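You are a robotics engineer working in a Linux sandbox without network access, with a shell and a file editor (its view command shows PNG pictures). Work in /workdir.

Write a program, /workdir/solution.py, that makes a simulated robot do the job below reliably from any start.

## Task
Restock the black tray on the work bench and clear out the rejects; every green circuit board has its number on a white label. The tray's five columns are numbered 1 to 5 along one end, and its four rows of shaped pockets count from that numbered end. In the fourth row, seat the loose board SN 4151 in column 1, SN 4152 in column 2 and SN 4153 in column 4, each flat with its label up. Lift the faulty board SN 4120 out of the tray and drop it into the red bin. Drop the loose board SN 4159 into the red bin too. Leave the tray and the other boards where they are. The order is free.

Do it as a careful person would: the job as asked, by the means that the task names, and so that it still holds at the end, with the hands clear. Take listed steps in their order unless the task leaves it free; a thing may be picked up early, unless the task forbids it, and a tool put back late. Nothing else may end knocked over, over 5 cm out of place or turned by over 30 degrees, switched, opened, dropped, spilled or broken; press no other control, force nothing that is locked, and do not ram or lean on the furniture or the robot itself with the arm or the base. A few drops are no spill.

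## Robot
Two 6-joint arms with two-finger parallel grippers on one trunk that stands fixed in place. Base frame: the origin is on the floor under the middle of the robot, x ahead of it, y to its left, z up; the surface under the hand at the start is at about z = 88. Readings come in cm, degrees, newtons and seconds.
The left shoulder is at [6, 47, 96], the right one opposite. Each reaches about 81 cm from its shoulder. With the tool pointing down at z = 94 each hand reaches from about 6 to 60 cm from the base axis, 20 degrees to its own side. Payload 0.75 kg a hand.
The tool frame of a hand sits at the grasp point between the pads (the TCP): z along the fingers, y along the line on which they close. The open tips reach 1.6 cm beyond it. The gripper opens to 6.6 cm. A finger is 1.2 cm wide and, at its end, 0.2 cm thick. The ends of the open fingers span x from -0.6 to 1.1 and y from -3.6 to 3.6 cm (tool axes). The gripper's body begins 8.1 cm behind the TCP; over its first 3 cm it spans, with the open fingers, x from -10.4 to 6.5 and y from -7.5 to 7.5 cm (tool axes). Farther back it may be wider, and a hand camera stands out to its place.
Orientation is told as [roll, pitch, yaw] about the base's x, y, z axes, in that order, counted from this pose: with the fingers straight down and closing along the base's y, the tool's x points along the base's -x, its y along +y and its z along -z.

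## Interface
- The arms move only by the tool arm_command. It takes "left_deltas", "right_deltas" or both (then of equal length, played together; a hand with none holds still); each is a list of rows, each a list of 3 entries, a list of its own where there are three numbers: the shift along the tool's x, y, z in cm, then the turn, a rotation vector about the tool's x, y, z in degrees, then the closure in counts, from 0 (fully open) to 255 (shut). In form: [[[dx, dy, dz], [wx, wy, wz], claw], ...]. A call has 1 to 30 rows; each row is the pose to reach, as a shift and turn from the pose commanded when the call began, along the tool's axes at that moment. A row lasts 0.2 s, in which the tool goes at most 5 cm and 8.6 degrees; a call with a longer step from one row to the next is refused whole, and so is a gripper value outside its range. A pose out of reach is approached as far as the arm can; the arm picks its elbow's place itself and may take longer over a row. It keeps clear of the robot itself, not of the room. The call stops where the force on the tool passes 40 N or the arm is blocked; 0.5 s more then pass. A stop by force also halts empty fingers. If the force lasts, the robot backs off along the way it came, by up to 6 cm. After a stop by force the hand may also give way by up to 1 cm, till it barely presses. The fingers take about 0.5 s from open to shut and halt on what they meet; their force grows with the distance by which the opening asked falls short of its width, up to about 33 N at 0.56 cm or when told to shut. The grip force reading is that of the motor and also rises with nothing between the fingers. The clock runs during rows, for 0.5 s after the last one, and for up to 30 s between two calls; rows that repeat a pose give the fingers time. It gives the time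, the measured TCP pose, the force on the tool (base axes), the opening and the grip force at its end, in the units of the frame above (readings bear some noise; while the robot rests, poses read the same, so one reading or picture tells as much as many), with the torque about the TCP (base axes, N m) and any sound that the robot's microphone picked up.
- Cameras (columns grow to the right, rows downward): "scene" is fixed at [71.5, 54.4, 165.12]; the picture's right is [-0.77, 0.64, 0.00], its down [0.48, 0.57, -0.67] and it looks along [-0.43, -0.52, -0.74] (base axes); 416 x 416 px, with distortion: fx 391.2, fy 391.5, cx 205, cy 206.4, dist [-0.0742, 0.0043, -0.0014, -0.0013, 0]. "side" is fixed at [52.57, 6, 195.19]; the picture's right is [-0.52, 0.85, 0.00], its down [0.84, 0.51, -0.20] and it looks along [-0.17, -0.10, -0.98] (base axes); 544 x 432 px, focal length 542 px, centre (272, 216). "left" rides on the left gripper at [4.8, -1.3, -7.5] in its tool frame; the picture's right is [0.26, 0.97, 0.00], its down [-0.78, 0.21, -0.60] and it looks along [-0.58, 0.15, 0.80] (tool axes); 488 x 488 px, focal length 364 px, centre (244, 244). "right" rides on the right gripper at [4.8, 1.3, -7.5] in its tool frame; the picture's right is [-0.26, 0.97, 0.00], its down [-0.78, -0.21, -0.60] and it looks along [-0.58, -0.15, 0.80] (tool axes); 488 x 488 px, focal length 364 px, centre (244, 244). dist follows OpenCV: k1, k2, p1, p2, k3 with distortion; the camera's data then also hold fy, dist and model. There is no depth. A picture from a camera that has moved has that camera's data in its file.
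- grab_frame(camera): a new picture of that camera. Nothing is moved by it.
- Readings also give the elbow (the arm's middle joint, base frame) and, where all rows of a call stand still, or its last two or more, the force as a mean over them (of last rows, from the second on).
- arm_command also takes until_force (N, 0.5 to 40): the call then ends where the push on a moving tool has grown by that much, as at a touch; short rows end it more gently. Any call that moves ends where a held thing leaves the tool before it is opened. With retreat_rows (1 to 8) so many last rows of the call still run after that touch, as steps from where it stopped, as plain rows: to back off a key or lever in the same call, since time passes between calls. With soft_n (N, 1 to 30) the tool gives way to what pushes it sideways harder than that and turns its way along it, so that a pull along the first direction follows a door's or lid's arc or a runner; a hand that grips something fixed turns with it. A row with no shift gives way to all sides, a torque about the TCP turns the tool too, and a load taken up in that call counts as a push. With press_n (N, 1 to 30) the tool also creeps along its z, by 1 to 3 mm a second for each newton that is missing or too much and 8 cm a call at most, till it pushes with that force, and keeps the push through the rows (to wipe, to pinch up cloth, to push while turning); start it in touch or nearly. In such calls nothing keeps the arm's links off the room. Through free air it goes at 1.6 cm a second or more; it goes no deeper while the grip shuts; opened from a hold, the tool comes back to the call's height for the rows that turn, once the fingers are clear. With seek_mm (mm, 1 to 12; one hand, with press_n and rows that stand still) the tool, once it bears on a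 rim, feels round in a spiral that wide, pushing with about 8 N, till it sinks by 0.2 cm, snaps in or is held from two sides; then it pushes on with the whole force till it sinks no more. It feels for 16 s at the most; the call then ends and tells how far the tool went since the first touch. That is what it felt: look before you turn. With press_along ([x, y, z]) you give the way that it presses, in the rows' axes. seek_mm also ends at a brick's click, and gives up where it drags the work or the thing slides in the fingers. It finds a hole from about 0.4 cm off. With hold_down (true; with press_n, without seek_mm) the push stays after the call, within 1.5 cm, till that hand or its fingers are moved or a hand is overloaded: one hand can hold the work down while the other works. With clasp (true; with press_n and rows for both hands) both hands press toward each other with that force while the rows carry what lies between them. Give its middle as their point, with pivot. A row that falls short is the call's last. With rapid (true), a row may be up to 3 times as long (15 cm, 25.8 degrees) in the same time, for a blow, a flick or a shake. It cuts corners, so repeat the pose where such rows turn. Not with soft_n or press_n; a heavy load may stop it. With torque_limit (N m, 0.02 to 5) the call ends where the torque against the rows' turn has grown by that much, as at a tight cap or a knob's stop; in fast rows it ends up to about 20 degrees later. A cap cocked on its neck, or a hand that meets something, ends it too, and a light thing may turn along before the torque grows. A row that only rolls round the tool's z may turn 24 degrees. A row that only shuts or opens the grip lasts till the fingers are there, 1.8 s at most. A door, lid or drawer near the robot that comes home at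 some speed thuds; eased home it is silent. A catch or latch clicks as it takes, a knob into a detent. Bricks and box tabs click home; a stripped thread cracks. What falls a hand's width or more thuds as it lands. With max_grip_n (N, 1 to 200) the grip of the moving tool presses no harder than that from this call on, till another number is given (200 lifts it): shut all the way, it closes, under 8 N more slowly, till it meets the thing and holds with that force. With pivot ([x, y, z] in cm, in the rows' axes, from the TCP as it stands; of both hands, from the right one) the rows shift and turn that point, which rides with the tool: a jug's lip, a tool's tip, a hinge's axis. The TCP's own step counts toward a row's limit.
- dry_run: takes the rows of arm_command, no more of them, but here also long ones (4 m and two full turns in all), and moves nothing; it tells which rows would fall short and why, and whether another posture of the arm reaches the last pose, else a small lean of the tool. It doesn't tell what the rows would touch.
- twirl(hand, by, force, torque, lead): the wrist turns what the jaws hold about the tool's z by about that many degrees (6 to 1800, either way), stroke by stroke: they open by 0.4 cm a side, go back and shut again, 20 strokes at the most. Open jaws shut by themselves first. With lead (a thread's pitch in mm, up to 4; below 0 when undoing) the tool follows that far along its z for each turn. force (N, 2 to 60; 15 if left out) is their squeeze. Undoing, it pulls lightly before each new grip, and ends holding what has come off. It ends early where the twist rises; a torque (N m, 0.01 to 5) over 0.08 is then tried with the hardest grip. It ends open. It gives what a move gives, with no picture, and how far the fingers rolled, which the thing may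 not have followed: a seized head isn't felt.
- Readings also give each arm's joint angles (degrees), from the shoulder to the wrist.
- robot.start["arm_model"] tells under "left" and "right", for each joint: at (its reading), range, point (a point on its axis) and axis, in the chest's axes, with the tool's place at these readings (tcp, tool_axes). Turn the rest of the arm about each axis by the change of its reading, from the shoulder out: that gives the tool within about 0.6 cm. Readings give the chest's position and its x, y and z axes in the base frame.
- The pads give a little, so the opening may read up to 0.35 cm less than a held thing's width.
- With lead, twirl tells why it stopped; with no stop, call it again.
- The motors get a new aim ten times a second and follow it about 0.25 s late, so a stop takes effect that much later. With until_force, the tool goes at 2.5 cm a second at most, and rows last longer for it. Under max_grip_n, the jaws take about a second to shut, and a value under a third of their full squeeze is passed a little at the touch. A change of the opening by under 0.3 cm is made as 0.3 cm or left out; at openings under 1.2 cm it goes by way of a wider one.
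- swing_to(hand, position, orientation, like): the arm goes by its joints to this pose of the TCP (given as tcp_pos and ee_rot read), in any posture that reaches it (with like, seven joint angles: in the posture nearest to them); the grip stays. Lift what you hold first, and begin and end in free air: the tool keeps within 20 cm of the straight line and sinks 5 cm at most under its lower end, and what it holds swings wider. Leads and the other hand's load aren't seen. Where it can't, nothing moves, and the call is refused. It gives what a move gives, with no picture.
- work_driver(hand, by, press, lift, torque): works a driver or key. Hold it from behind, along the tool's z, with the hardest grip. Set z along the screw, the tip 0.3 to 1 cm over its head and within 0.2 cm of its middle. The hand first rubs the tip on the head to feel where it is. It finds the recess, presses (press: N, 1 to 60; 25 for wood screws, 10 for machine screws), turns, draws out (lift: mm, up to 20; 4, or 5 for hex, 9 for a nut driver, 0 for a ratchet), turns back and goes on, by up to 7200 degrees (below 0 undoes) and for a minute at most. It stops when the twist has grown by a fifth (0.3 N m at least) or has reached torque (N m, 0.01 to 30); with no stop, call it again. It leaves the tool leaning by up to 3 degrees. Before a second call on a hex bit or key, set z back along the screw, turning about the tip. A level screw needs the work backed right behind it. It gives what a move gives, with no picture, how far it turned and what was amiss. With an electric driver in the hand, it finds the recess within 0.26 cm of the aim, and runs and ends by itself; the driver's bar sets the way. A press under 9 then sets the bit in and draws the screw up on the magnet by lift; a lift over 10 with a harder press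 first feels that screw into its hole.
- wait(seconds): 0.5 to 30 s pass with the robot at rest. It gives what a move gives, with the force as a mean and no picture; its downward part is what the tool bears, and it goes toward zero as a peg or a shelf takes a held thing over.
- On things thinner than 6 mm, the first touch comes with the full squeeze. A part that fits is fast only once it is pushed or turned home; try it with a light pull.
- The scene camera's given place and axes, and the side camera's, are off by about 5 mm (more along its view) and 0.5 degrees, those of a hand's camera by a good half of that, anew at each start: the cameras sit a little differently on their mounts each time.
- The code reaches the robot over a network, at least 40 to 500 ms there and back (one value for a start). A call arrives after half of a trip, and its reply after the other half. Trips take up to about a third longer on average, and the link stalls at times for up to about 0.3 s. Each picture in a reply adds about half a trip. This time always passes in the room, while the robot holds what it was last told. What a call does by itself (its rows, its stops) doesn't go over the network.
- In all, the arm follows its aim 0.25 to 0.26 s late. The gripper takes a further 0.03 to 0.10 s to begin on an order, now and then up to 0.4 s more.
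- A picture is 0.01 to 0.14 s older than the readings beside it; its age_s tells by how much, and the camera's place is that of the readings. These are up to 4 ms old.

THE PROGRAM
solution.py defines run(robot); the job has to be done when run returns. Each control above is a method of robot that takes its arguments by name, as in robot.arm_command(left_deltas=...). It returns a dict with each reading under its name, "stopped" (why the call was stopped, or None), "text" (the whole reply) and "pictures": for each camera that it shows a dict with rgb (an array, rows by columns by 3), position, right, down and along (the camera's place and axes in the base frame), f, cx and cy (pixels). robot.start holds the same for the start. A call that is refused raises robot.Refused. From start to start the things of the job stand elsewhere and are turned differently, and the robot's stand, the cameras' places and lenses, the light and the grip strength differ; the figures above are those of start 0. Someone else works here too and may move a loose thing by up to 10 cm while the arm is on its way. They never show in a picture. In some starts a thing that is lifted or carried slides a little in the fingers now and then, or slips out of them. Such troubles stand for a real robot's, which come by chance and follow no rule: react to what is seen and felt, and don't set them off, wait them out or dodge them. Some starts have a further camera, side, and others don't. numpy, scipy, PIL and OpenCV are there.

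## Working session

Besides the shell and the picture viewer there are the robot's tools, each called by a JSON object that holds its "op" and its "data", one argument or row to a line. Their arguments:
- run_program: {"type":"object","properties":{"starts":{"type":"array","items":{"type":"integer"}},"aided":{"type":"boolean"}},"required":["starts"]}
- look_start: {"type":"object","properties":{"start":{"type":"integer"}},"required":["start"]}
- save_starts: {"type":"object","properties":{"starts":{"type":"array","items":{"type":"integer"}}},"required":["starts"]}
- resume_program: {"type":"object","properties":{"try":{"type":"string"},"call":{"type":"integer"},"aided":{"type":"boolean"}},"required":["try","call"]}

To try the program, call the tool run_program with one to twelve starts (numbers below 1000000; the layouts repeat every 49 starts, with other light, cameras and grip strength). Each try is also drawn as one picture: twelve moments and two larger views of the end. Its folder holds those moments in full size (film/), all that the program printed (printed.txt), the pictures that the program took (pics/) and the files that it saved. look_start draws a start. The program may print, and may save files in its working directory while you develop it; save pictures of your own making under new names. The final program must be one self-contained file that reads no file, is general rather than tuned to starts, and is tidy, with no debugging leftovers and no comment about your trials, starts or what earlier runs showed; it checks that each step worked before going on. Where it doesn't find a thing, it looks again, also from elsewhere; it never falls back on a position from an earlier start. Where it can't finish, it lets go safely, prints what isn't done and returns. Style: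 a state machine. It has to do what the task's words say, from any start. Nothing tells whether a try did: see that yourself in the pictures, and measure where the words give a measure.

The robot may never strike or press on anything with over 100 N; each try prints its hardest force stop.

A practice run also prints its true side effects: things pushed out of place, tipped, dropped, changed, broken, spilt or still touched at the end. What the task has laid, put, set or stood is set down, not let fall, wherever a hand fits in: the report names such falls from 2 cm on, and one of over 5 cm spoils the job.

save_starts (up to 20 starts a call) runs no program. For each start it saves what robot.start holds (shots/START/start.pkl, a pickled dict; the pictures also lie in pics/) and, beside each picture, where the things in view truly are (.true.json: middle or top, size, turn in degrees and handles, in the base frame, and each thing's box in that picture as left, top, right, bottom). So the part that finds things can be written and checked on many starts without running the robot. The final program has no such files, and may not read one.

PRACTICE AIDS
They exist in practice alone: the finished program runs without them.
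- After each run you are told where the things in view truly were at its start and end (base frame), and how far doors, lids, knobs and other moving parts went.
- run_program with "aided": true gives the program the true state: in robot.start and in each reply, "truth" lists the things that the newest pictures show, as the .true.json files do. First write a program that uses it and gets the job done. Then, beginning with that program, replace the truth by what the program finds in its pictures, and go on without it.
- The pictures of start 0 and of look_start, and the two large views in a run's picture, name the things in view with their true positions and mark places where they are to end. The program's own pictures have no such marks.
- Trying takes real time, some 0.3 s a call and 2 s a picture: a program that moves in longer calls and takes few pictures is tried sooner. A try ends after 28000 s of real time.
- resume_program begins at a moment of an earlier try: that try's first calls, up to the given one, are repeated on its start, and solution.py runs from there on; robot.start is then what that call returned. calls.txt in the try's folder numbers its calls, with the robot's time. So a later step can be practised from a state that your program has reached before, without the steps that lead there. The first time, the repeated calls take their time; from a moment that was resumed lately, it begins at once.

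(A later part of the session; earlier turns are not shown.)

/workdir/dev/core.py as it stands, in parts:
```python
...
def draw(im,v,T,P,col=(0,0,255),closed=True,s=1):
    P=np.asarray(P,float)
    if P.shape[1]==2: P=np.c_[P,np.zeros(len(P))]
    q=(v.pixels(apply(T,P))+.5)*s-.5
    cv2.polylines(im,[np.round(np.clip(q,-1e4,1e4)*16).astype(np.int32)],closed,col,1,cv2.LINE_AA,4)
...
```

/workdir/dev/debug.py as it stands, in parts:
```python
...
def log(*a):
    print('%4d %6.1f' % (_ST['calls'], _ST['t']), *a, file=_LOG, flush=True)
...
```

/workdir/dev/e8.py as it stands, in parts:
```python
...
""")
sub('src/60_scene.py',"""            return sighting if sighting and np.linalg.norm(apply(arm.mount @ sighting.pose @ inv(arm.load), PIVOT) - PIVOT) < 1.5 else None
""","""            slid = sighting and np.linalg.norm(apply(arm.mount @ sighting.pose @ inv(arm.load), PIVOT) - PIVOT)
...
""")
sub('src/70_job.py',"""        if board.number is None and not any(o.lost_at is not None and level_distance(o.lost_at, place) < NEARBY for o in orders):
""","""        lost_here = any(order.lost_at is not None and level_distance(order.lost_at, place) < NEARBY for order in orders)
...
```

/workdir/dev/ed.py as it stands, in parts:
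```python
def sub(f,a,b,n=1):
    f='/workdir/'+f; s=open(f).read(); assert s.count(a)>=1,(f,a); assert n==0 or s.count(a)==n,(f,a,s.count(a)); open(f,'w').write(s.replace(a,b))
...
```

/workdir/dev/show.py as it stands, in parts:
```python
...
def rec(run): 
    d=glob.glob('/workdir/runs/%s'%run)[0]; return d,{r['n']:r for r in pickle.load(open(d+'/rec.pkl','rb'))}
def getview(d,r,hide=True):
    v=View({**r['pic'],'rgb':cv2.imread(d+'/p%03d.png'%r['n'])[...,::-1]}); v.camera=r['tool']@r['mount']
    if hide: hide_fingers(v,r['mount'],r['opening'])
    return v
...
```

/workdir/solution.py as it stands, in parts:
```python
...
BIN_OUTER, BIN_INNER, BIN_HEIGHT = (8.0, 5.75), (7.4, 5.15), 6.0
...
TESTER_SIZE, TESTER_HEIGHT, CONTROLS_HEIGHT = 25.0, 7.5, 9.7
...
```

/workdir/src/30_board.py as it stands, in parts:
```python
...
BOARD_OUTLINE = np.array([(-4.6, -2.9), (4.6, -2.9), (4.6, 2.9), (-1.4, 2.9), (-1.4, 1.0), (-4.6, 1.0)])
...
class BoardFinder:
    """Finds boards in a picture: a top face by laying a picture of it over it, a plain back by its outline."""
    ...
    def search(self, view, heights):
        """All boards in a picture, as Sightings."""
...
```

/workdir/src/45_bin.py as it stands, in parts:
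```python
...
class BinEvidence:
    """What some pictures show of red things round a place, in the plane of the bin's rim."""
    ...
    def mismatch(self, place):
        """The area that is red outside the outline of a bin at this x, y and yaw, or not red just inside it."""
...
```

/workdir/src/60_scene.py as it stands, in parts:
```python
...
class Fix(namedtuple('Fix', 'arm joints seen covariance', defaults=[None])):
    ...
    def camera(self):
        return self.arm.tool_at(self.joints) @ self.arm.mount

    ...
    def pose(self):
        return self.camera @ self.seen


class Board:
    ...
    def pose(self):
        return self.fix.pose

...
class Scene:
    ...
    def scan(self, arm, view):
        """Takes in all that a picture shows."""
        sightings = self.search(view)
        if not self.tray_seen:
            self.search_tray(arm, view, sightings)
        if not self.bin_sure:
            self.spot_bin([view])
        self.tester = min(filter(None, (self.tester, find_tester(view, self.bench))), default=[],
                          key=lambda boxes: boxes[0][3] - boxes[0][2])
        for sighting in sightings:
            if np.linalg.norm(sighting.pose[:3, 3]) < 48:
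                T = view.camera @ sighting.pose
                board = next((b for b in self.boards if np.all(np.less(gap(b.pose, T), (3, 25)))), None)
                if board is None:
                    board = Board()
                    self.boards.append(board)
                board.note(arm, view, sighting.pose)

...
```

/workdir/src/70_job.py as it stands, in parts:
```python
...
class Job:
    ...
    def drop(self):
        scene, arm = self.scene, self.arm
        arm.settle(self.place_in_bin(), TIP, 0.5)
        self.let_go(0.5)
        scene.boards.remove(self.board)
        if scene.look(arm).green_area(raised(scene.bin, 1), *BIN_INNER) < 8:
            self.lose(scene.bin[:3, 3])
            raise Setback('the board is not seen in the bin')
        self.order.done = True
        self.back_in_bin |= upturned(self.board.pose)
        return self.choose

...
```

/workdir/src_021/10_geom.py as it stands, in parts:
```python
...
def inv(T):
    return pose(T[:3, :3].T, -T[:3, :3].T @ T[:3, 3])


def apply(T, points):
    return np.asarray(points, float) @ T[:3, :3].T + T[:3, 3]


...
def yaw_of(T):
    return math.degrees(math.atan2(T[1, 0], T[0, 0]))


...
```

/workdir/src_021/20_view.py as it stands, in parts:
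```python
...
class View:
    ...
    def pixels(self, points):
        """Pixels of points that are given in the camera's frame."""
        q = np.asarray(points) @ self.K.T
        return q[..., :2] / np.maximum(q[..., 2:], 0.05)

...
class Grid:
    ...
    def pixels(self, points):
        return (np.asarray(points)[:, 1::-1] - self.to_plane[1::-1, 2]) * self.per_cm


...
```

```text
truly, at the end (base frame, cm): circuit board middle [32.5, -18.8, 91.8], turned 89.0 degrees; bench tray pocket D1 top [32.4, -18.9, 91.1], turned 90.0 degrees; circuit board middle [32.5, -11.6, 91.8], turned 90.0 degrees; bench tray pocket D2 top [32.4, -11.5, 91.1], turned 90.0 degrees; circuit board middle [32.5, 3.3, 91.8], turned 90.0 degrees; bench tray pocket D4 top [32.4, 3.2, 91.1], turned 90.0 degrees; circuit board middle [29.7, 27.1, 90.2], turned 177.0 degrees; rework bin middle [29.5, 26.9, 91.0], turned -90.0 degrees; circuit board middle [29.3, 25.6, 89.1], turned -1.0 degrees; white near button middle [29.4, -53.0, 90.4], slid to -0.0 (shut 0.0, open 0.4); drive switch middle [39.5, -53.5, 90.9], turned to 0.0 degrees (shut 0.0, open 90.0); black far button middle [29.4, -58.0, 90.4], slid to -0.0 (shut 0.0, open 0.4); green start button middle [54.5, 44.0, 96.1], slid to -0.0 (shut 0.0, open 0.4); clamp switch middle [39.5, -61.0, 90.9], turned to 0.0 degrees (shut 0.0, open 90.0); tester power switch middle [54.7, 26.0, 96.6], turned to 0.0 degrees (shut 0.0, open 90.0); circuit board middle [54.8, -18.9, 91.8], turned 89.0 degrees
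truly, parts that move: tester power switch turns from 0 (shut) to 90 (open) degrees: 0 at the start, 0 to 0 on the way, 0 at the end; green start button slides from 0 (shut) to 4 (open) mm: -0 at the start, -0 to -0 on the way, -0 at the end; white near button slides from 0 (shut) to 4 (open) mm: -0 at the start, -0 to -0 on the way, -0 at the end; drive switch turns from 0 (shut) to 90 (open) degrees: 0 at the start, 0 to 0 on the way, 0 at the end; black far button slides from 0 (shut) to 4 (open) mm: -0 at the start, -0 to -0 on the way, -0 at the end; clamp switch turns from 0 (shut) to 90 (open) degrees: 0 at the start, 0 to 0 on the way, 0 at the end
Setback in take: the board is out of sight
The job is done.
pics 87 calls 290 sim 578 real 779

start 165: the program ran to its end; ended at 562 s after 262 calls; force stops 0; side effects: none; picture: runs/023_start165/film.png
truly, at the start (base frame, cm): circuit board middle [40.0, -33.0, 88.7], turned 85.0 degrees; bench tray pocket D1 top [36.0, -21.7, 91.1], turned 90.0 degrees; circuit board middle [44.8, -43.0, 88.7], turned -56.0 degrees; bench tray pocket D2 top [36.0, -14.4, 91.1], turned 90.0 degrees; circuit board middle [45.4, 19.0, 88.7], turned 90.0 degrees; bench tray pocket D4 top [36.0, 0.3, 91.1], turned 90.0 degrees; circuit board middle [36.0, 7.7, 91.8], turned 90.0 degrees; rework bin middle [29.5, 29.8, 91.0], turned 176.0 degrees; circuit board middle [45.4, 28.0, 88.7], turned 90.0 degrees; circuit board middle [36.0, -7.0, 91.8], turned 90.0 degrees; circuit board middle [47.3, -14.4, 91.8], turned 90.0 degrees; circuit board middle [47.2, 7.7, 91.8], turned 90.0 degrees; circuit board middle [47.2, 0.4, 91.8], turned 90.0 degrees; bench tray middle [53.4, -7.0, 91.7], turned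 90.0 degrees; circuit board middle [58.4, -21.7, 91.8], turned 89.0 degrees; tester power switch middle [54.7, 26.0, 96.6], turned to 0.0 degrees (shut 0.0, open 90.0)
truly, at the end (base frame, cm): circuit board middle [36.0, -21.7, 91.8], turned 90.0 degrees; bench tray pocket D1 top [35.9, -21.7, 91.1], turned 90.0 degrees; circuit board middle [35.9, -14.4, 91.8], turned 89.0 degrees; bench tray pocket D2 top [35.9, -14.4, 91.1], turned 90.0 degrees; circuit board middle [36.0, 0.4, 91.8], turned 90.0 degrees; bench tray pocket D4 top [35.9, 0.3, 91.1], turned 90.0 degrees; circuit board middle [30.4, 29.6, 90.2], turned 87.0 degrees; rework bin middle [29.5, 29.8, 91.0], turned 176.0 degrees; circuit board middle [30.2, 29.2, 89.1], turned 88.0 degrees; white near button middle [29.4, -53.0, 90.4], slid to -0.0 (shut 0.0, open 0.4); drive switch middle [39.5, -53.5, 90.9], turned to 0.0 degrees (shut 0.0, open 90.0); black far button middle [29.4, -58.0, 90.4], slid to -0.0 (shut 0.0, open 0.4); green start button middle [54.5, 44.0, 96.1], slid to -0.0 (shut 0.0, open 0.4); clamp switch middle [39.5, -61.0, 90.9], turned to 0.0 degrees (shut 0.0, open 90.0); tester power switch middle [54.7, 26.0, 96.6], turned to 0.0 degrees (shut 0.0, open 90.0); red stop button middle [30.5, -69.5, 91.8], slid to 0.0 (shut 0.0, open 0.7)
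truly, parts that move: tester power switch turns from 0 (shut) to 90 (open) degrees: 0 at the start, 0 to 0 on the way, 0 at the end; green start button slides from 0 (shut) to 4 (open) mm: -0 at the start, -0 to -0 on the way, -0 at the end; white near button slides from 0 (shut) to 4 (open) mm: -0 at the start, -0 to -0 on the way, -0 at the end; drive switch turns from 0 (shut) to 90 (open) degrees: 0 at the start, 0 to 0 on the way, 0 at the end; black far button slides from 0 (shut) to 4 (open) mm: -0 at the start, -0 to -0 on the way, -0 at the end; clamp switch turns from 0 (shut) to 90 (open) degrees: 0 at the start, 0 to 0 on the way, 0 at the end; red stop button slides from 0 (shut) to 7 (open) mm: 0 at the start, 0 to 0 on the way, 0 at the end
The job is done.
pics 81 calls 262 sim 562 real 733
```

```bash
cd /workdir; for s in 147 159; do echo == $s; n=$(grep -n "SETBACK drop" runs/023_start$s/log.txt | head -1 | cut -d: -f1); sed -n "$((n-10)),$((n+14))p" runs/023_start$s/log.txt | grep -v "play n" | cut -c1-190; done; for s in 156 163; do echo == $s; grep -E " bin |bin_is_at|SETBACK|^ *[0-9]+ +[0-9.]+ (TAKE|DROP)" runs/023_start$s/log.txt | cut -c1-120; done; grep -h -A4 -E " DROP " runs/02[23]*/log.txt >/dev/null; python3 - <<'E'
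import glob,re
v=[]
for f in sorted(glob.glob('/workdir/runs/02[23]*/log.txt')+glob.glob('/workdir/runs/01[01]*/log.txt')):
    st=None
    for l in open(f):
        m=re.match(r' *\d+ +[\d.]+ ([A-Z_]+) ',l)
        if m: st=m.group(1)
        m=re.search(r'green ([\d.]+)',l)
        if m and st=='DROP': v.append((float(m.group(1)),f.split('/')[-2]))
print(sorted(v)[:14], len(v))
E
```

```text
== 147
 106  221.8   p38 l tcp[27.84 32.33 99.95] op1.59 tip@board[ 0.04 -0.03 -0.1 ] w0[2.1 0.3 0.3] 
 106  221.8     bin_is_at True 40.0 0.5
 106  221.8 DROP 4159
 111  231.6   p39 l tcp[27.71 32.31 99.29] op2.69 
 111  231.6     green 6.8
 111  231.6 SETBACK drop the board is not seen in the bin
 111  231.6 RECOVER 4159
 112  234.0 SEEK 4159
 116  244.9   p40 l tcp[ 28.63  25.66 107.24] op6.60 tray d[-0.08 -0.04 -0.15] 0.26 sd[0.07 0.06 0.13] 
 116  244.9     scan [((46.7, -28.8, 88.0), -3, 1, None), ((38.9, -39.7, 88.0), 27, 1, None), ((29.2, 28.7, 88.5), -93, 0, None)] [(1, 5), (2, 5), (2, 4), (3, 4), (3, 5), (4, 5), (4, 4)]
 116  244.9 INSPECT 4159
 119  255.9   p41 l tcp[25.78 29.02 99.37] op6.60 
 119  255.9     watch True 4159 [29.19 28.78 88.47] rpy[  0.1   0.2 -92.5] d0.10 tip [ 0.68 -2.71  9.07] w4[-0.2 20.3  0.7]
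 119  255.9 INSPECT 4159
== 159
 132  281.9   p41 l tcp[ 32.64  25.23 100.01] op1.60 tip@board[-0.01 -0.05  0.06] w0[4.9 0.6 0.3] 
 132  281.9     bin_is_at True 42.1875 0.8125
 132  281.9 DROP 4159
 137  292.2   p42 l tcp[32.4  25.4  99.32] op2.69 
 137  292.2     green 6.8
 137  292.2 SETBACK drop the board is not seen in the bin
 137  292.2 RECOVER 4159
 138  294.8 SEEK 4159
 142  304.8   p43 l tcp[ 33.54  18.55 107.28] op6.59 tray d[-0.03 -0.01 -0.02] 0.22 sd[0.07 0.07 0.14] 
 142  304.8     scan [((40.6, -35.5, 88.1), -3, 1, None), ((39.0, -45.7, 88.1), 109, 0, None), ((34.1, 21.9, 88.5), -91, 0, None)] [(3, 5), (3, 4), (4, 5), (4, 3), (4, 4)]
 142  304.8 INSPECT 4159
 145  315.4   p44 l tcp[30.5  22.16 99.31] op6.59 
 145  315.4     watch True 4159 [34.09 21.84 88.53] rpy[  0.4   0.1 -91.3] d0.05 tip [ 0.81 -2.85  8.97] w4[ 0.  20.1  0.5]
 145  315.4 INSPECT 4159
== 156
  38  100.9     bin False False [32.12 26.63] 92
  40  106.5     bin False False [30.55 24.37] 0
  42  112.9     bin True True [29.65 26.65] 88
  63  167.9 TAKE 4153
  83  199.4 SETBACK carry_to_pocket the left arm was stopped: stopped in row 7 (left hand): the held thing left the tool
 110  272.6 TAKE 4153
 164  394.3     bin True True [30.38 29.7 ] 89
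 167  400.4 TAKE 4159
 188  433.7     bin_is_at True 45.6875 6.375
 188  433.7 DROP 4159
 208  477.8 TAKE 4151
 260  557.7 TAKE 4152
 317  653.5     bin True True [30.24 29.33] 89
 321  664.2 TAKE 4120
 338  691.6     bin_is_at True 30.3125 2.1875
 338  691.6 DROP 4120
== 163
  41  107.5     bin True True [29.45 34.58] 95
  53  141.5 TAKE 4153
  90  206.5     bin True True [29.57 34.67] 93
  94  217.7 TAKE 4159
 112  248.8     bin_is_at False 52.875 14.375
 114  252.9     bin False False [30.79 38.04] 95
 117  267.4 SETBACK carry_to_bin the left arm was stopped: stopped in row 7 (left hand): the held thing left the tool; t
 122  278.9     bin True True [30.44 37.91] 95
 138  318.8 TAKE 4151
 160  351.6 SETBACK carry_to_pocket the right arm was stopped: stopped in row 8 (right hand): the held thing left the to
 174  378.2 TAKE 4151
 222  468.5 TAKE 4152
 231  481.4 SETBACK take a finger has met something
 247  518.7 TAKE 4152
 287  604.8     bin True True [30.71 37.59] 94
 291  616.2 TAKE 4120
 309  647.2     bin_is_at True 25.25 2.9375
 309  647.2 DROP 4120
[(6.8, '023_start147'), (6.8, '023_start159'), (12.9, '011_start30'), (14.0, '011_start28'), (15.1, '011_start34'), (16.8, '010_start20'), (17.5, '011_start35'), (18.4, '023_start164'), (18.6, '023_start155'), (18.9, '010_start13'), (19.1, '022_start112'), (19.4, '010_start4'), (19.9, '011_start26'), (20.2, '022_start134')] 95
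```

```bash
cd /workdir && cat dev/show.py | head -30; python3 - <<'E'
import cv2,numpy as np
a=[cv2.imread(p) for p in ['runs/023_start147/p039.png','runs/023_start159/p042.png','runs/023_start147/p038.png']]
cv2.imwrite('v/a.png',np.hstack(a))
E
sed -n '/  63  167.9 TAKE/,/ 164  394.3/p' runs/023_start156/log.txt | grep -v "play n" | grep -v errors | cut -c1-200 | head -70
```

```text
import sys
sys.path.insert(0,'/workdir/dev')
from core import *
def rec(run): 
    d=glob.glob('/workdir/runs/%s'%run)[0]; return d,{r['n']:r for r in pickle.load(open(d+'/rec.pkl','rb'))}
def getview(d,r,hide=True):
    v=View({**r['pic'],'rgb':cv2.imread(d+'/p%03d.png'%r['n'])[...,::-1]}); v.camera=r['tool']@r['mount']
    if hide: hide_fingers(v,r['mount'],r['opening'])
    return v
def pic(d,r,ov=True):
    v=getview(d,r)
    if not ov: return v.rgb[...,::-1].astype(np.uint8).copy()
    C=inv(v.camera)
    im=overlay(v,tray=None if r['tray'] is None else C@r['tray'])
    if r['load'] is not None: draw(im,v,inv(r['mount'])@r['load'],BOARD_OUTLINE)
    if r['bin'] is not None:
        x,y=BIN_OUTER; P=[(-x,-y,6),(-x,y,6),(x,y,6),(x,-y,6)]
        if apply(C@r['bin'],P)[:,2].min()>1: draw(im,v,C@r['bin'],P,(255,255,0))
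    return im
if __name__=='__main__':
    d,R=rec(sys.argv[1]); ns=[int(a) for a in sys.argv[2:] if a.isdigit()]
    cv2.imwrite('/workdir/v/a.png',mont([pic(d,R[n],'raw' not in sys.argv) for n in ns],3 if len(ns)!=4 else 2,labels=['%d %s'%(n,R[n]['state']) for n in ns]))
  63  167.9 TAKE 4153
  66  176.0   p24 l tcp[39.05 20.38 92.87] op2.70 
  66  176.0     watch True 4153 [42.02 21.85 88.02] rpy[0.2 0.1 0.4] d0.06 tip [0.12 0.1  2.78] w0[11.2  0.9 -0.1]
  73  185.1   p25 l tcp[38.96 20.49 91.25] op2.70 
  73  185.1     watch True 4153 [41.99 21.84 88.01] rpy[ 0.2 -0.   0.5] d0.03 tip [0.01 0.07 1.16] w0[10.7  0.4  0.1]
  79  192.3   p26 l tcp[38.91 20.48 90.07] op2.70 
  79  192.3     watch True 4153 [42.   21.83 88.01] rpy[0.1 0.1 0.4] d0.02 tip [ 0.   -0.02 -0.01] w0[11.8  1.3 -0.3]
  80  194.3 LIFT 4153
  82  196.5   p27 l tcp[38.84 20.55 91.92] op1.61 tip@board[ 0.   -0.06  0.12] w0[5.5 1.5 0.4] 
  82  196.5 CARRY_TO_POCKET 4153
  83  199.4 STOPPED stopped in row 7 (left hand): the held thing left the tool; the commanded pose is now the measured one
  83  199.4 SETBACK carry_to_pocket the left arm was stopped: stopped in row 7 (left hand): the held thing left the tool; the commanded pose is now the measured one
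  83  199.4 RECOVER 4153
  86  207.7 SEEK 4153
  90  214.2   p28 l tcp[ 38.25  19.89 111.93] op6.58 tray d[-0.16  0.07  0.08] 0.22 sd[0.03 0.03 0.07] 
  90  214.2     scan [((43.7, -30.1, 88.1), 0, 1, None), ((31.6, -40.1, 88.2), 3, 1, None), ((45.7, 39.6, 104.7), 108, 25, None), ((40.7, 21.7, 88.1), -4, 0, None)] [(2, 5), (2, 4), (2, 3), (3, 4), (4
  90  214.2 INSPECT 4153
  92  220.5   p29 l tcp[ 36.23  19.12 111.63] op6.58 tray d[ 0.07 -0.01 -0.01] 0.04 sd[0.02 0.03 0.05] 
  92  220.5     watch True None [40.79 21.7  88.01] rpy[ 0.3 -0.3 -3.6] d0.10 tip [ 1.01 -0.64 21.72] w0[-7.1 15.4  1.6]
  92  220.5 PEER 4153
  96  230.8   p30 l tcp[ 41.45  22.83 111.25] op1.53 tray d[-0.08 -0.07 -0.12] 0.33 sd[0.09 0.09 0.24] 
  96  230.8     watch True None [40.73 21.72 88.04] rpy[ 0.6  1.5 -3.8] d0.07 tip [-3.86 -2.29 21.11] w3[-1.   1.4 -0.3]
  98  236.6   p31 l tcp[41.32 22.8  93.21] op1.53 
  98  236.6     watch True 4153 [40.78 21.73 87.98] rpy[ 0.1  0.6 -3.8] d0.08 tip [-4.22 -2.03  3.13] w3[-0.3  0.7  0. ]
  99  242.4 PREPARE 4153
  99  242.4     grip ('left', '25.7 4.33', '[-0.    0.08  0.03] w2[ 7.6  6.1 -0.4]', array([ 0.16,  0.69,  8.44, 13.42]))
 104  261.7   p32 l tcp[ 32.39   8.81 112.81] op6.59 tray d[0.2  0.12 0.08] 0.61 sd[0.02 0.02 0.05] 
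 106  264.3   p33 l tcp[ 29.99   2.37 112.15] op6.59 tray d[-0.03 -0.07  0.02] 0.11 sd[0.02 0.01 0.03] 
 106  264.3     green 0.0
 106  264.3 APPROACH 4153
 109  270.3   p34 l tcp[ 37.86  21.22 111.55] op6.59 tray d[-0.07 -0.03 -0.07] 0.41 sd[0.03 0.04 0.11] 
 109  270.3     watch True 4153 [40.81 21.75 87.99] rpy[ 0.2 -0.7 -3.7] d0.04 tip [ 0.18  0.05 21.57] w2[ 8.2  7.8 -0.4]
 110  272.6     regrip 26.3 4.37 [-0.    0.1   0.04] w2[ 7.2  6.8 -0.4] [ 0.11  0.65  8.4  13.5 ] in pocket [ 8.15 11.24 -3.24]
 110  272.6 TAKE 4153
 113  280.3   p35 l tcp[37.74 21.13 92.76] op4.40 
 113  280.3     watch True 4153 [40.72 21.68 88.03] rpy[ 0.2 -0.3 -3.8] d0.12 tip [-0.06 -0.03  2.7 ] w2[7.4 6.8 0.1]
 116  283.9   p36 l tcp[37.78 21.28 90.98] op4.40 
 116  283.9     watch True 4153 [40.71 21.69 88.03] rpy[ 0.2 -0.2 -3.8] d0.02 tip [0.02 0.09 0.91] w2[ 7.9  5.1 -0.2]
 117  283.9   p37 l tcp[37.78 21.28 90.98] op4.40 
 117  283.9     watch True 4153 [40.71 21.69 88.04] rpy[ 0.2 -0.2 -3.8] d0.01 tip [0.02 0.1  0.9 ] w2[ 7.9  5.1 -0.2]
 119  286.2   p38 l tcp[37.75 21.27 89.99] op4.40 
 119  286.2     watch True 4153 [40.71 21.68 88.02] rpy[ 0.2 -0.3 -3.8] d0.02 tip [-0.04  0.11 -0.06] w2[ 7.4  6.  -0.3]
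 120  288.1 LIFT 4153
 122  290.4   p39 l tcp[37.66 21.2  91.71] op3.46 tip@board[-0.07 -0.07 -0.08] w2[ 7.3  6.  -1.1] 
 122  290.4 CARRY_TO_POCKET 4153
 126  302.1   p40 l tcp[ 29.73   2.19 112.5 ] op3.40 tray d[-0.01  0.03 -0.01] 0.01 sd[0.02 0.01 0.03] tip@board[-0.06 -0.04  0.04] w2[ 2.9  5.8 -0.7] 
 126  302.1 LINE_UP 4153
 129  309.6   p41 l tcp[29.99  2.16 96.48] op3.40 tray d[-0.13 -0.05 -0.  ] 0.22 sd[0.02 0.02 0.04] tip@board[-0.06 -0.04  0.04] w2[ 2.9  5.8 -0.7] 
 135  316.8   p42 l tcp[29.83  2.17 95.08] op3.40 tray d[-0.   -0.02  0.01] 0.02 sd[0.02 0.02 0.03] tip@board[-0.06 -0.04  0.04] w2[ 2.9  5.8 -0.6] 
 135  316.8 INSERT 4153
 137  319.0   p43 l tcp[29.83  2.18 93.94] op3.40 tray d[0.04 0.   0.01] 0.08 sd[0.03 0.01 0.02] tip@board[-0.06 -0.04  0.05] w2[ 2.9  5.8 -0.6] 
 137  319.0 RELEASE 4153
 141  328.3   p44 l tcp[ 29.8    2.19 111.77] op4.00 tray d[ 0.09  0.19 -0.03] 0.15 sd[0.02 0.01 0.04] 
 141  328.3     watch True 4153 [32.88  3.19 91.15] rpy[ 0.6 -0.2  0.9] d0.74 tip [ 0.04 -0.26 18.58] w2[14.8 -0.6 -1.3]
 141  328.3 INSPECT 4153
 147  344.7   p45 l tcp[ 45.68  40.25 112.87] op6.59 tray d[-0.29  0.04 -0.05] 0.32 sd[0.26 0.32 0.38] 
 147  344.7     watch False None [ 45.66  39.63 104.74] rpy[ 23.3   9.6 108.3] d0.00 tip [ 3.1  -2.96  5.65] w1[  3.1  19.2 -23.1]
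 147  344.7     scan [((43.7, -30.1, 88.1), 0, 1, None), ((31.6, -40.1, 88.2), 3, 1, None), ((45.7, 39.6, 104.7), 108, 25, None), ((41.9, 30.8, 88.1), 0, 1, None)] [(2, 5), (2, 4), (2, 3), (3, 4), (4,
 147  344.7 SEEK 4153
 149  352.6   p46 l tcp[ 45.1   35.54 107.07] op6.59 
 149  352.6     scan [((43.7, -30.1, 88.1), 0, 1, None), ((31.6, -40.1, 88.2), 3, 1, None), ((45.7, 39.6, 104.7), 108, 25, None), ((41.9, 30.8, 88.1), 0, 1, None)] [(2, 5), (2, 4), (2, 3), (3, 4), (4,
 149  352.6 INSPECT 4153
 151  359.7   p47 l tcp[41.61 27.23 99.13] op6.59 
 151  359.7     watch True None [41.9  30.81 88.03] rpy[0.  0.1 0.4] d0.08 tip [ 0.84 -2.93  9.28] w4[-0.4 20.3 -0. ]
 151  359.7 PEER 4153
 155  369.9   p48 l tcp[42.37 31.97 99.18] op1.51 
 155  369.9     watch True 4159 [41.88 30.84 88.02] rpy[0.3 0.6 0.3] d0.04 tip [-4.19 -2.09  9.05] w3[-0.3  0.6 -0.1]
 157  372.8   p49 l tcp[42.39 32.21 93.39] op1.51 
 157  372.8     watch True 4159 [41.94 30.81 88.02] rpy[0.1 0.6 0.4] d0.07 tip [-4.21 -2.32  3.27] w3[0.  0.5 0.1]
 158  375.8 PREPARE 4159
```

View /workdir/v/a.png

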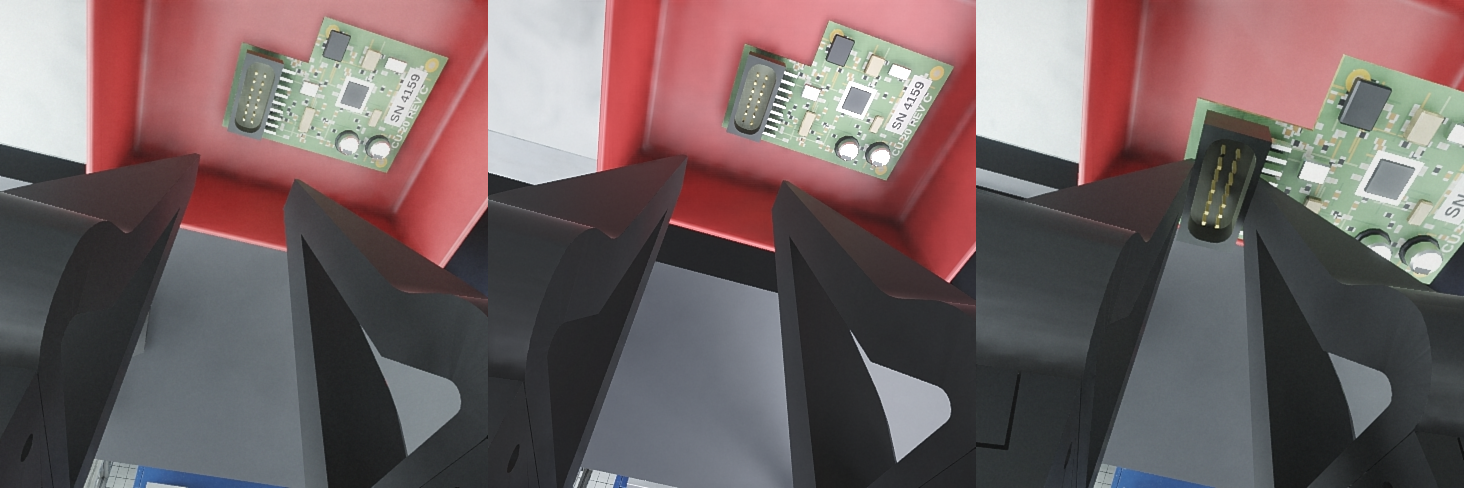

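```bash
cd /workdir && cat > dev/t50.py <<'E'
from show import *
for run,lo,hi in (('023_start156',17,51),('023_start163',28,42)):
    d,R=rec(run); out=[]
    B=R[lo]['bin'] if R[lo]['bin'] is not None else R[lo+2]['bin']
    for n in range(lo,hi):
        r=R[n]; v=getview(d,r); e=BinEvidence([v],B[2,3],B[:2,3])
        if e.red_area>3: out.append('%d %s %.0f/%.0f'%(n,r['state'][:5],e.mismatch((*B[:2,3],yaw_of(B))),e.red_area))
    print(run,B[:2,3].round(1),' | '.join(out))
E
python3 dev/t50.py; python3 dev/show.py 023_start156 28 45 46 raw
```

```text
023_start156 [30.5 24.4] 17 searc 62/174 | 18 inspe 10/70 | 19 peer 38/66 | 20 peer 3/45 | 23 appro 15/50 | 24 take 7/7 | 25 take 5/4 | 27 lift 4/6 | 28 seek 20/34 | 29 inspe 21/52 | 30 peer 61/56 | 31 peer 3/32 | 34 appro 39/75 | 35 take 5/11 | 36 take 4/7 | 37 take 4/7 | 38 take 4/5 | 39 lift 3/9 | 45 inspe 125/206 | 46 seek 31/8 | 47 inspe 29/14 | 48 peer 33/65 | 49 peer 23/51 | 50 prepa 107/173
023_start163 [29.4 34.6] 32 inspe 3/10 | 33 prepa 12/171 | 34 appro 13/16 | 35 take 2/6 | 36 take 2/4 | 39 lift 1/5 | 40 carry 17/55 | 41 carry 25/115
```

View /workdir/v/a.png

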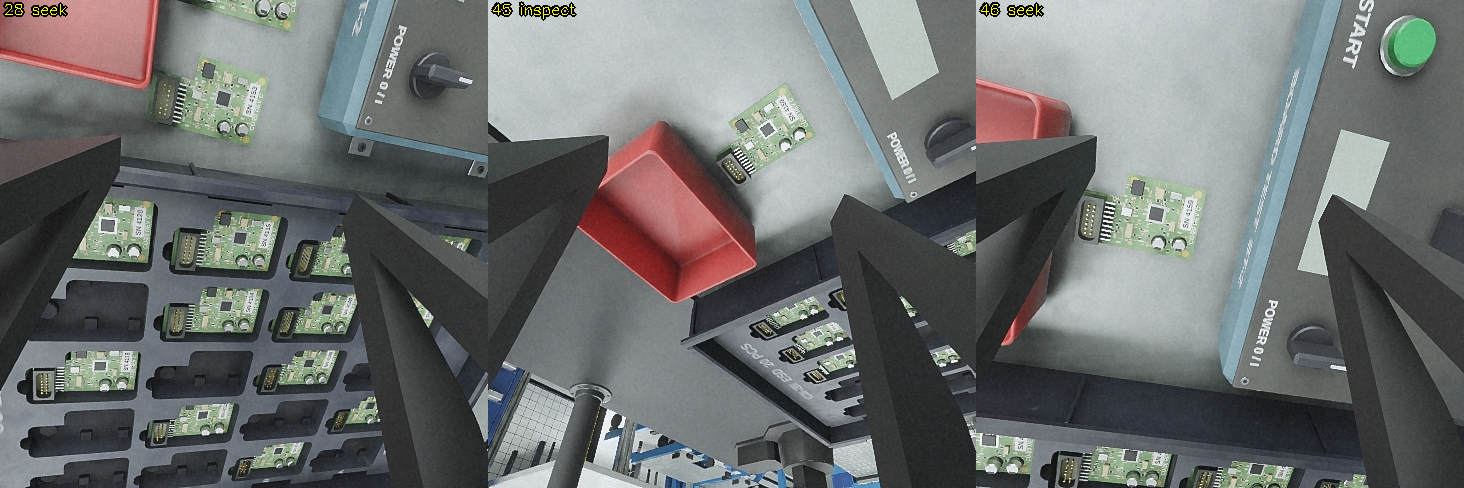

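```bash
cd /workdir && cat > dev/t50.py <<'E'
from show import *
d,R=rec('023_start156'); out=[]
v=getview(d,R[28]); print('phantom at pixel', v.pixels(apply(inv(v.camera),(45.7,39.6,104.7))).round())
f=BoardFinder()
for s in f.search(v,88+np.array([0.16,3.85,7.55])): print((v.camera@s.pose)[:3,3].round(1), round(s.match,2), round(s.share,2), end=' ; ')
print()
B=R[22]['bin']
for n in range(19,51):
    r=R[n]; v=getview(d,r); e=BinEvidence([v],B[2,3],B[:2,3])
    if e.red_area>3: out.append('%d %s %.0f/%.0f'%(n,r['state'][:5],e.mismatch((*B[:2,3],yaw_of(B))),e.red_area))
print(B[:2,3].round(1),' | '.join(out))
E
python3 dev/t50.py; n=$(grep -n "SETBACK line_up" runs/023_start160/log.txt | head -1 | cut -d: -f1); sed -n "$((n-75)),$((n+60))p" runs/023_start160/log.txt | grep -v "play n" | cut -c1-200
```

```text
phantom at pixel [ 579. -499.]
[55.2  3.3 91.1] 0.72 0.94 ; [55.2 -4.  91.2] 0.7 1.0 ; [43.9 10.5 91.1] 0.82 1.0 ; [40.7 21.7 88.1] 0.9 1.0 ; [44.   3.2 91.1] 0.79 1.0 ; [ 44.1 -11.6  91.1] 0.66 1.0 ; [32.8 -4.2 91.2] 0.75 1.0 ; [32.7 10.5 91.2] 0.87 0.51 ; 
[29.6 26.7] 19 peer 14/67 | 20 peer 2/45 | 23 appro 4/50 | 24 take 1/8 | 25 take 1/4 | 27 lift 1/6 | 28 seek 15/34 | 29 inspe 20/52 | 30 peer 32/57 | 31 peer 4/32 | 34 appro 17/76 | 35 take 6/12 | 36 take 4/7 | 37 take 4/7 | 38 take 4/5 | 39 lift 5/9 | 45 inspe 55/206 | 46 seek 11/8 | 47 inspe 2/15 | 48 peer 6/65 | 49 peer 1/51 | 50 prepa 56/173
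  30   77.4   p11 r tcp[ 30.43  -9.31 102.12] op6.60 tray d[-0.03 -0.01 -0.05] 0.15 sd[0.02 0.02 0.05] 
  32   80.8   p12 r tcp[ 35.29  -9.37 108.29] op6.60 tray d[0.   0.05 0.08] 0.13 sd[0.01 0.01 0.03] 
  35   90.1   p13 r tcp[ 27.26  -9.26 112.42] op6.60 tray d[-0.03 -0.06 -0.05] 0.13 sd[0.02 0.01 0.04] 
  37   96.0   p14 r tcp[ 36.2  -35.92 113.  ] op6.60 tray d[0.03 0.07 0.08] 0.08 sd[0.08 0.11 0.23] 
  37   96.0     scan [((42.4, -39.1, 88.3), 20, 0, None), ((42.4, -29.4, 88.2), 0, 1, None)] []
  40  103.4   p15 l tcp[ 36.29  29.14 113.35] op6.60 
  40  103.4     bin True True [28.19 30.14] 104
  40  103.4     scan [((42.4, -39.1, 88.3), 20, 0, None), ((42.4, -29.4, 88.2), 0, 1, None), ((41.5, 31.6, 88.1), 0, 1, None), ((41.5, 22.6, 88.0), 0, 1, None)] []
  42  108.8   p16 l tcp[ 32.6   16.76 113.82] op6.60 tray d[ 0.   -0.   -0.19] 0.21 sd[0.03 0.03 0.07] 
  42  108.8     scan [((42.4, -39.1, 88.3), 20, 0, None), ((42.4, -29.4, 88.2), 0, 1, None), ((41.5, 31.6, 88.1), 0, 1, None), ((41.5, 22.6, 88.0), 0, 1, None)] [(2, 5), (2, 4), (3, 5), (3, 4), (4, 5)
  42  108.8 INSPECT 
  45  121.7   p17 l tcp[41.48 18.73 99.3 ] op6.60 tray d[-0.02 -0.07  0.1 ] 0.41 sd[0.04 0.03 0.07] 
  45  121.7     watch True 4153 [41.41 22.55 88.15] rpy[-0.1 -0.  -0.1] d0.13 tip [ 1.12 -2.51  9.32] w4[-0.  20.6  0.2]
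  45  121.7 PREPARE 4153
  45  121.7     grip ('left', '6.8 3.02', '[ 0.   -0.04  0.03] w0[ 8.5  7.9 -0.6]', array([0.44, 1.47, 8.42, 9.84]))
  47  126.6   p18 l tcp[ 29.24   4.14 103.26] op6.60 tray d[0.06 0.01 0.01] 0.17 sd[0.02 0.01 0.04] 
  49  129.8   p19 l tcp[28.64  2.26 99.49] op6.60 tray d[ 0.02 -0.04 -0.01] 0.08 sd[0.02 0.01 0.03] 
  49  129.8     green 0.0
  49  129.8 APPROACH 4153
  52  136.0   p20 l tcp[38.23 21.03 99.27] op6.60 tray d[-0.13  0.02 -0.03] 0.14 sd[0.04 0.05 0.06] 
  52  136.0     watch True 4153 [41.36 22.57 88.11] rpy[ 0.1  0.2 -0.2] d0.06 tip [ 0.05 -0.    9.12] w0[ 8.8  7.  -0.5]
  53  138.4     regrip 6.9 2.98 [ 0.   -0.05  0.03] w0[ 9.   7.8 -0.6] [0.44 1.46 8.33 9.7 ] in pocket [ 9.43 11.3  -3.19]
  53  138.4 TAKE 4153
  55  141.5   p21 l tcp[38.21 21.11 93.21] op2.99 
  55  141.5     watch True 4153 [41.34 22.55 88.15] rpy[ 0.5  0.4 -0.2] d0.05 tip [-0.07 -0.    3.01] w0[ 8.7  7.  -0.5]
  58  145.5   p22 l tcp[38.17 21.06 91.2 ] op2.99 
  58  145.5     watch True 4153 [41.36 22.55 88.07] rpy[ 0.3  0.1 -0.2] d0.08 tip [-0.04 -0.05  1.12] w0[ 9.9  8.6 -0.5]
  60  147.8   p23 l tcp[38.16 21.06 90.06] op2.99 
  60  147.8     watch True 4153 [41.32 22.56 88.14] rpy[ 0.3  0.6 -0.2] d0.08 tip [-0.01 -0.01 -0.13] w0[ 8.4  7.9 -1.1]
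  61  149.9 LIFT 4153
  63  152.3   p24 l tcp[38.07 21.09 91.49] op1.62 tip@board[-0.   -0.06 -0.02] w0[4.8 7.9 0.4] 
  63  152.3 CARRY_TO_POCKET 4153
  66  160.6   p25 l tcp[ 28.61   2.4  100.12] op1.56 tray d[ 0.01 -0.01  0.02] 0.07 sd[0.02 0.01 0.03] tip@board[ 0.07 -0.02  0.65] w0[-2.6 22.4 -0.1] 
  66  160.6 LINE_UP 4153
  68  164.2   p26 l tcp[28.5   1.8  97.25] op1.56 tray d[0.   0.01 0.02] 0.08 sd[0.03 0.02 0.03] tip@board[ 0.07 -0.03  0.66] w0[-2.6 22.4 -0.1] 
  68  164.2     errors h3.20 mean [ 0.   -0.4   0.26] max [0.07 0.46 0.52] zmin -0.13
  75  173.4   p27 l tcp[28.59  1.97 95.55] op1.56 tray d[ 0.    0.   -0.01] 0.06 sd[0.02 0.01 0.03] tip@board[ 0.07 -0.03  0.66] w0[-2.6 22.4 -0.1] 
  75  173.4     errors h1.75 mean [ 0.08 -0.17  0.01] max [0.13 0.21 0.31] zmin -0.31
  76  173.4   p28 l tcp[28.59  1.97 95.55] op1.56 tray d[ 0.   -0.    0.01] 0.03 sd[0.02 0.01 0.02] tip@board[ 0.07 -0.03  0.66] w0[-2.6 22.4 -0.1] 
  76  173.4     errors h1.75 mean [ 0.08 -0.17 -0.  ] max [0.13 0.2  0.31] zmin -0.31
  77  173.4   p29 l tcp[28.59  1.97 95.55] op1.56 tray d[ 0.   -0.    0.01] 0.04 sd[0.01 0.01 0.02] tip@board[ 0.07 -0.03  0.66] w0[-2.6 22.4 -0.1] 
  77  173.4     errors h1.75 mean [ 0.08 -0.16 -0.01] max [0.12 0.2  0.32] zmin -0.32
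  78  173.4   p30 l tcp[28.59  1.97 95.55] op1.56 tray d[-0. -0.  0.] 0.03 sd[0.01 0.01 0.02] tip@board[ 0.07 -0.03  0.66] w0[-2.6 22.5 -0.1] 
  78  173.4     errors h1.75 mean [ 0.08 -0.16 -0.02] max [0.12 0.2  0.32] zmin -0.32
  79  173.4   p31 l tcp[28.59  1.97 95.55] op1.56 tray d[-0.  0.  0.] 0.02 sd[0.01 0.01 0.02] tip@board[ 0.07 -0.03  0.66] w0[-2.6 22.5 -0.1] 
  79  173.4     errors h1.75 mean [ 0.08 -0.16 -0.02] max [0.13 0.2  0.32] zmin -0.32
  80  173.4   p32 l tcp[28.59  1.97 95.55] op1.56 tray d[-0.  0.  0.] 0.01 sd[0.01 0.01 0.02] tip@board[ 0.07 -0.03  0.66] w0[-2.6 22.5 -0.1] 
  80  173.4     errors h1.75 mean [ 0.08 -0.17 -0.02] max [0.13 0.2  0.32] zmin -0.32
  80  173.4 SETBACK line_up the board does not line up with the pocket
  80  173.4 RECOVER 4153
  80  173.4 LIFT 4153
  82  178.1   p33 l tcp[28.59  1.82 96.43] op1.56 tray d[ 0.01 -0.03  0.  ] 0.02 sd[0.02 0.01 0.02] tip@board[ 0.07 -0.03  0.66] w0[-2.5 22.4 -0.1] 
  82  178.1 CARRY_TO_POCKET 4153
  85  183.4   p34 l tcp[ 33.92   4.97 104.39] op1.56 tray d[-0.02  0.07 -0.11] 0.23 sd[0.02 0.02 0.05] tip@board[ 0.07 -0.03  0.67] w0[-2.5 22.3 -0.1] 
  87  186.1   p35 l tcp[ 28.39   2.12 101.74] op1.56 tray d[-0.01 -0.03  0.06] 0.11 sd[0.03 0.02 0.05] tip@board[ 0.07 -0.03  0.67] w0[-2.5 22.4 -0.1] 
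  87  186.1 LINE_UP 4153
  89  189.3   p36 l tcp[28.54  1.83 97.05] op1.56 tray d[ 0.   -0.02  0.05] 0.11 sd[0.03 0.02 0.03] tip@board[ 0.07 -0.03  0.67] w0[-2.5 22.4 -0.1] 
  89  189.3     errors h3.20 mean [ 0.03 -0.38 -0.  ] max [0.1  0.44 0.37] zmin -0.37
  94  195.6   p37 l tcp[28.58  2.01 95.7 ] op1.56 tray d[ 0.01  0.03 -0.03] 0.01 sd[0.02 0.01 0.03] tip@board[ 0.07 -0.03  0.66] w0[-2.5 22.4 -0.1] 
  94  195.6     errors h1.75 mean [ 0.05 -0.14  0.12] max [0.09 0.17 0.31] zmin -0.16
  95  195.6   p38 l tcp[28.58  2.01 95.7 ] op1.56 tray d[ 0.  0. -0.] 0.01 sd[0.02 0.01 0.02] tip@board[ 0.07 -0.03  0.67] w0[-2.5 22.4 -0.1] 
  95  195.6     errors h1.75 mean [ 0.05 -0.14  0.13] max [0.09 0.17 0.32] zmin -0.16
  96  195.6   p39 l tcp[28.58  2.01 95.7 ] op1.56 tray d[-0.  0. -0.] 0.00 sd[0.01 0.01 0.02] tip@board[ 0.07 -0.03  0.66] w0[-2.5 22.5 -0.1] 
  96  195.6     errors h1.75 mean [ 0.05 -0.14  0.13] max [0.09 0.18 0.32] zmin -0.16
  97  195.6   p40 l tcp[28.58  2.01 95.7 ] op1.56 tray d[-0.  0. -0.] 0.01 sd[0.01 0.01 0.02] tip@board[ 0.07 -0.03  0.67] w0[-2.5 22.4 -0.1] 
  97  195.6     errors h1.75 mean [ 0.05 -0.14  0.13] max [0.09 0.18 0.32] zmin -0.16
  98  195.6   p41 l tcp[28.58  2.01 95.7 ] op1.56 tray d[-0.  0. -0.] 0.01 sd[0.01 0.01 0.02] tip@board[ 0.07 -0.03  0.66] w0[-2.5 22.5 -0.1] 
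  98  195.6     errors h1.75 mean [ 0.05 -0.15  0.14] max [0.09 0.18 0.33] zmin -0.15
  98  195.6 INSERT 4153
  98  195.6 SETBACK insert the board is held in a way that does not suit the pocket
  98  195.6 RECOVER 4153
  98  195.6 LAY_ASIDE 4153
 107  223.5 INSPECT 4153
 110  227.3   p42 l tcp[37.72 22.37 99.45] op6.56 
 110  227.3     watch True 4153 [41.2  22.54 88.06] rpy[  0.    0.3 -91.2] d0.61 tip [ 0.75 -2.43  9.57] w4[ 0.1 20.2 -0.7]
 110  227.3 PREPARE 4153
 110  227.3     grip ('left', '0.0 2.91', '[0. 0. 0.] w0[0. 0. 0.]', array([ 2.16,  2.59,  8.55, 14.66]))
 113  236.2   p43 l tcp[ 29.4    4.13 103.64] op6.56 tray d[-0.02  0.03 -0.01] 0.21 sd[0.02 0.01 0.04] 
 115  238.8   p44 l tcp[28.6   2.55 99.13] op6.56 tray d[-0.   -0.02 -0.02] 0.07 sd[0.02 0.01 0.03] 
 115  238.8     green 0.0
 115  238.8 APPROACH 4153
 118  247.3   p45 l tcp[40.01 25.93 99.27] op6.56 
 118  247.3     watch True 4153 [41.18 22.55 88.05] rpy[ -0.3   0.3 -91.2] d0.02 tip [-0.    0.02  9.08] w0[-0.9  0.5 -0. ]
 119  249.4     regrip 0.0 2.91 [0. 0. 0.] w0[0. 0. 0.] [ 2.19  2.59  8.52 14.57] in pocket [ 9.08 11.31 -3.24]
 119  249.4 TAKE 4153
```

```bash
cd /workdir && grep -n -B2 "104.7" runs/023_start156/log.txt | grep -v "play n" | head -4 | cut -c1-220; python3 - <<'E'
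import glob,re
for f in sorted(glob.glob('/workdir/runs/0[012][0-9]*/log.txt')):
    if int(f.split('/')[-2][:3])<12: continue
    seen=set()
    for l in open(f):
        if ' scan ' in l:
            for m in re.finditer(r'\(\(([-\d.]+), ([-\d.]+), ([-\d.]+)\), (-?\d+), (\d+),',l):
                x,y,z=map(float,m.groups()[:3])
                if (z>97 or z<87.2) and (round(x/3),round(y/3)) not in seen:
                    seen.add((round(x/3),round(y/3))); print(f.split('/')[-2],l[:12],m.group(0))
E
```

```text
45-  38  100.9   p15 l tcp[ 36.81  27.95 112.58] op6.59 
46-  38  100.9     bin False False [32.12 26.63] 92
47:  38  100.9     scan [((43.7, -30.1, 88.1), 0, 1, None), ((31.6, -40.1, 88.2), 3, 1, None), ((41.9, 30.8, 88.0), 0, 0, None), ((42.0, 21.8, 88.0), 1, 0, None), ((45.7, 39.6, 104.7), 108, 25, None)] []
--
023_start156   38  100.9  ((45.7, 39.6, 104.7), 108, 25,
```

```bash
cd /workdir && cat > dev/t50.py <<'E'
from show import *
d,R=rec('023_start156')
v=getview(d,R[15]); print('phantom at pixel', v.pixels(apply(inv(v.camera),(45.7,39.6,104.7))).round())
f=BoardFinder(); im=v.rgb[...,::-1].astype(np.uint8).copy()
for s in f.search(v,R[15]['bench']+np.array([0.16,3.85,7.55])):
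    print((v.camera@s.pose)[:3,3].round(1), round(s.match,2), round(s.share,2)); draw(im,v,s.pose,BOARD_OUTLINE)
cv2.imwrite('/workdir/v/a.png',im)
E
python3 dev/t50.py
```

```text
phantom at pixel [383. 342.]
[41.9 30.8 88. ] 0.88 1.0
[42.  21.8 88. ] 0.89 0.85
[ 45.7  39.6 104.7] 0.62 0.27
```

View /workdir/v/a.png

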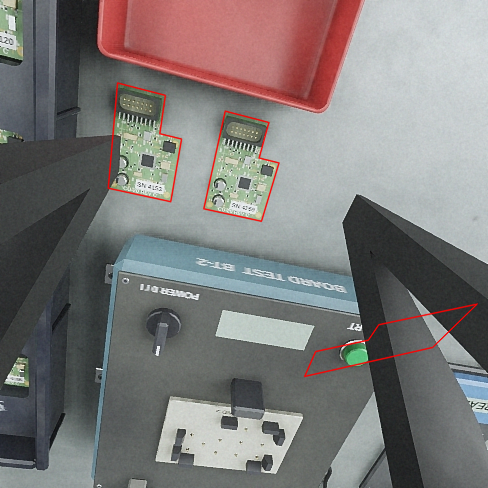

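```bash
cd /workdir && cat > dev/e9.py <<'E'
from ed import *
sub('src/60_scene.py',"""            if np.linalg.norm(sighting.pose[:3, 3]) < 48:
                T = view.camera @ sighting.pose
""","""            T, convincing = view.camera @ sighting.pose, sighting.share > 0.4 or sighting.match > 0.72
            if convincing and np.linalg.norm(sighting.pose[:3, 3]) < 48 and T[2, 3] < self.bench + CONTROLS_HEIGHT + 3:
""")
sub('src/70_job.py',"*BIN_INNER) < 8:","*BIN_INNER) < 3:")
E
cd dev && python3 e9.py && cd .. && python3 build.py && python3 dev/unused.py && grep -n -i -E "debug|truth|start [0-9]|trial|open\(|pickle|TODO" solution.py | head; grep -n "print(" solution.py
```

```text
2096 lines
unused run
attrs never read []
1524:                print(f'Setback in {state.__name__}: {setback}')
1528:        print('Not done: ' + '; '.join(undone) if undone else 'The job is done.')
1614:        print('The tray was not found.')
```

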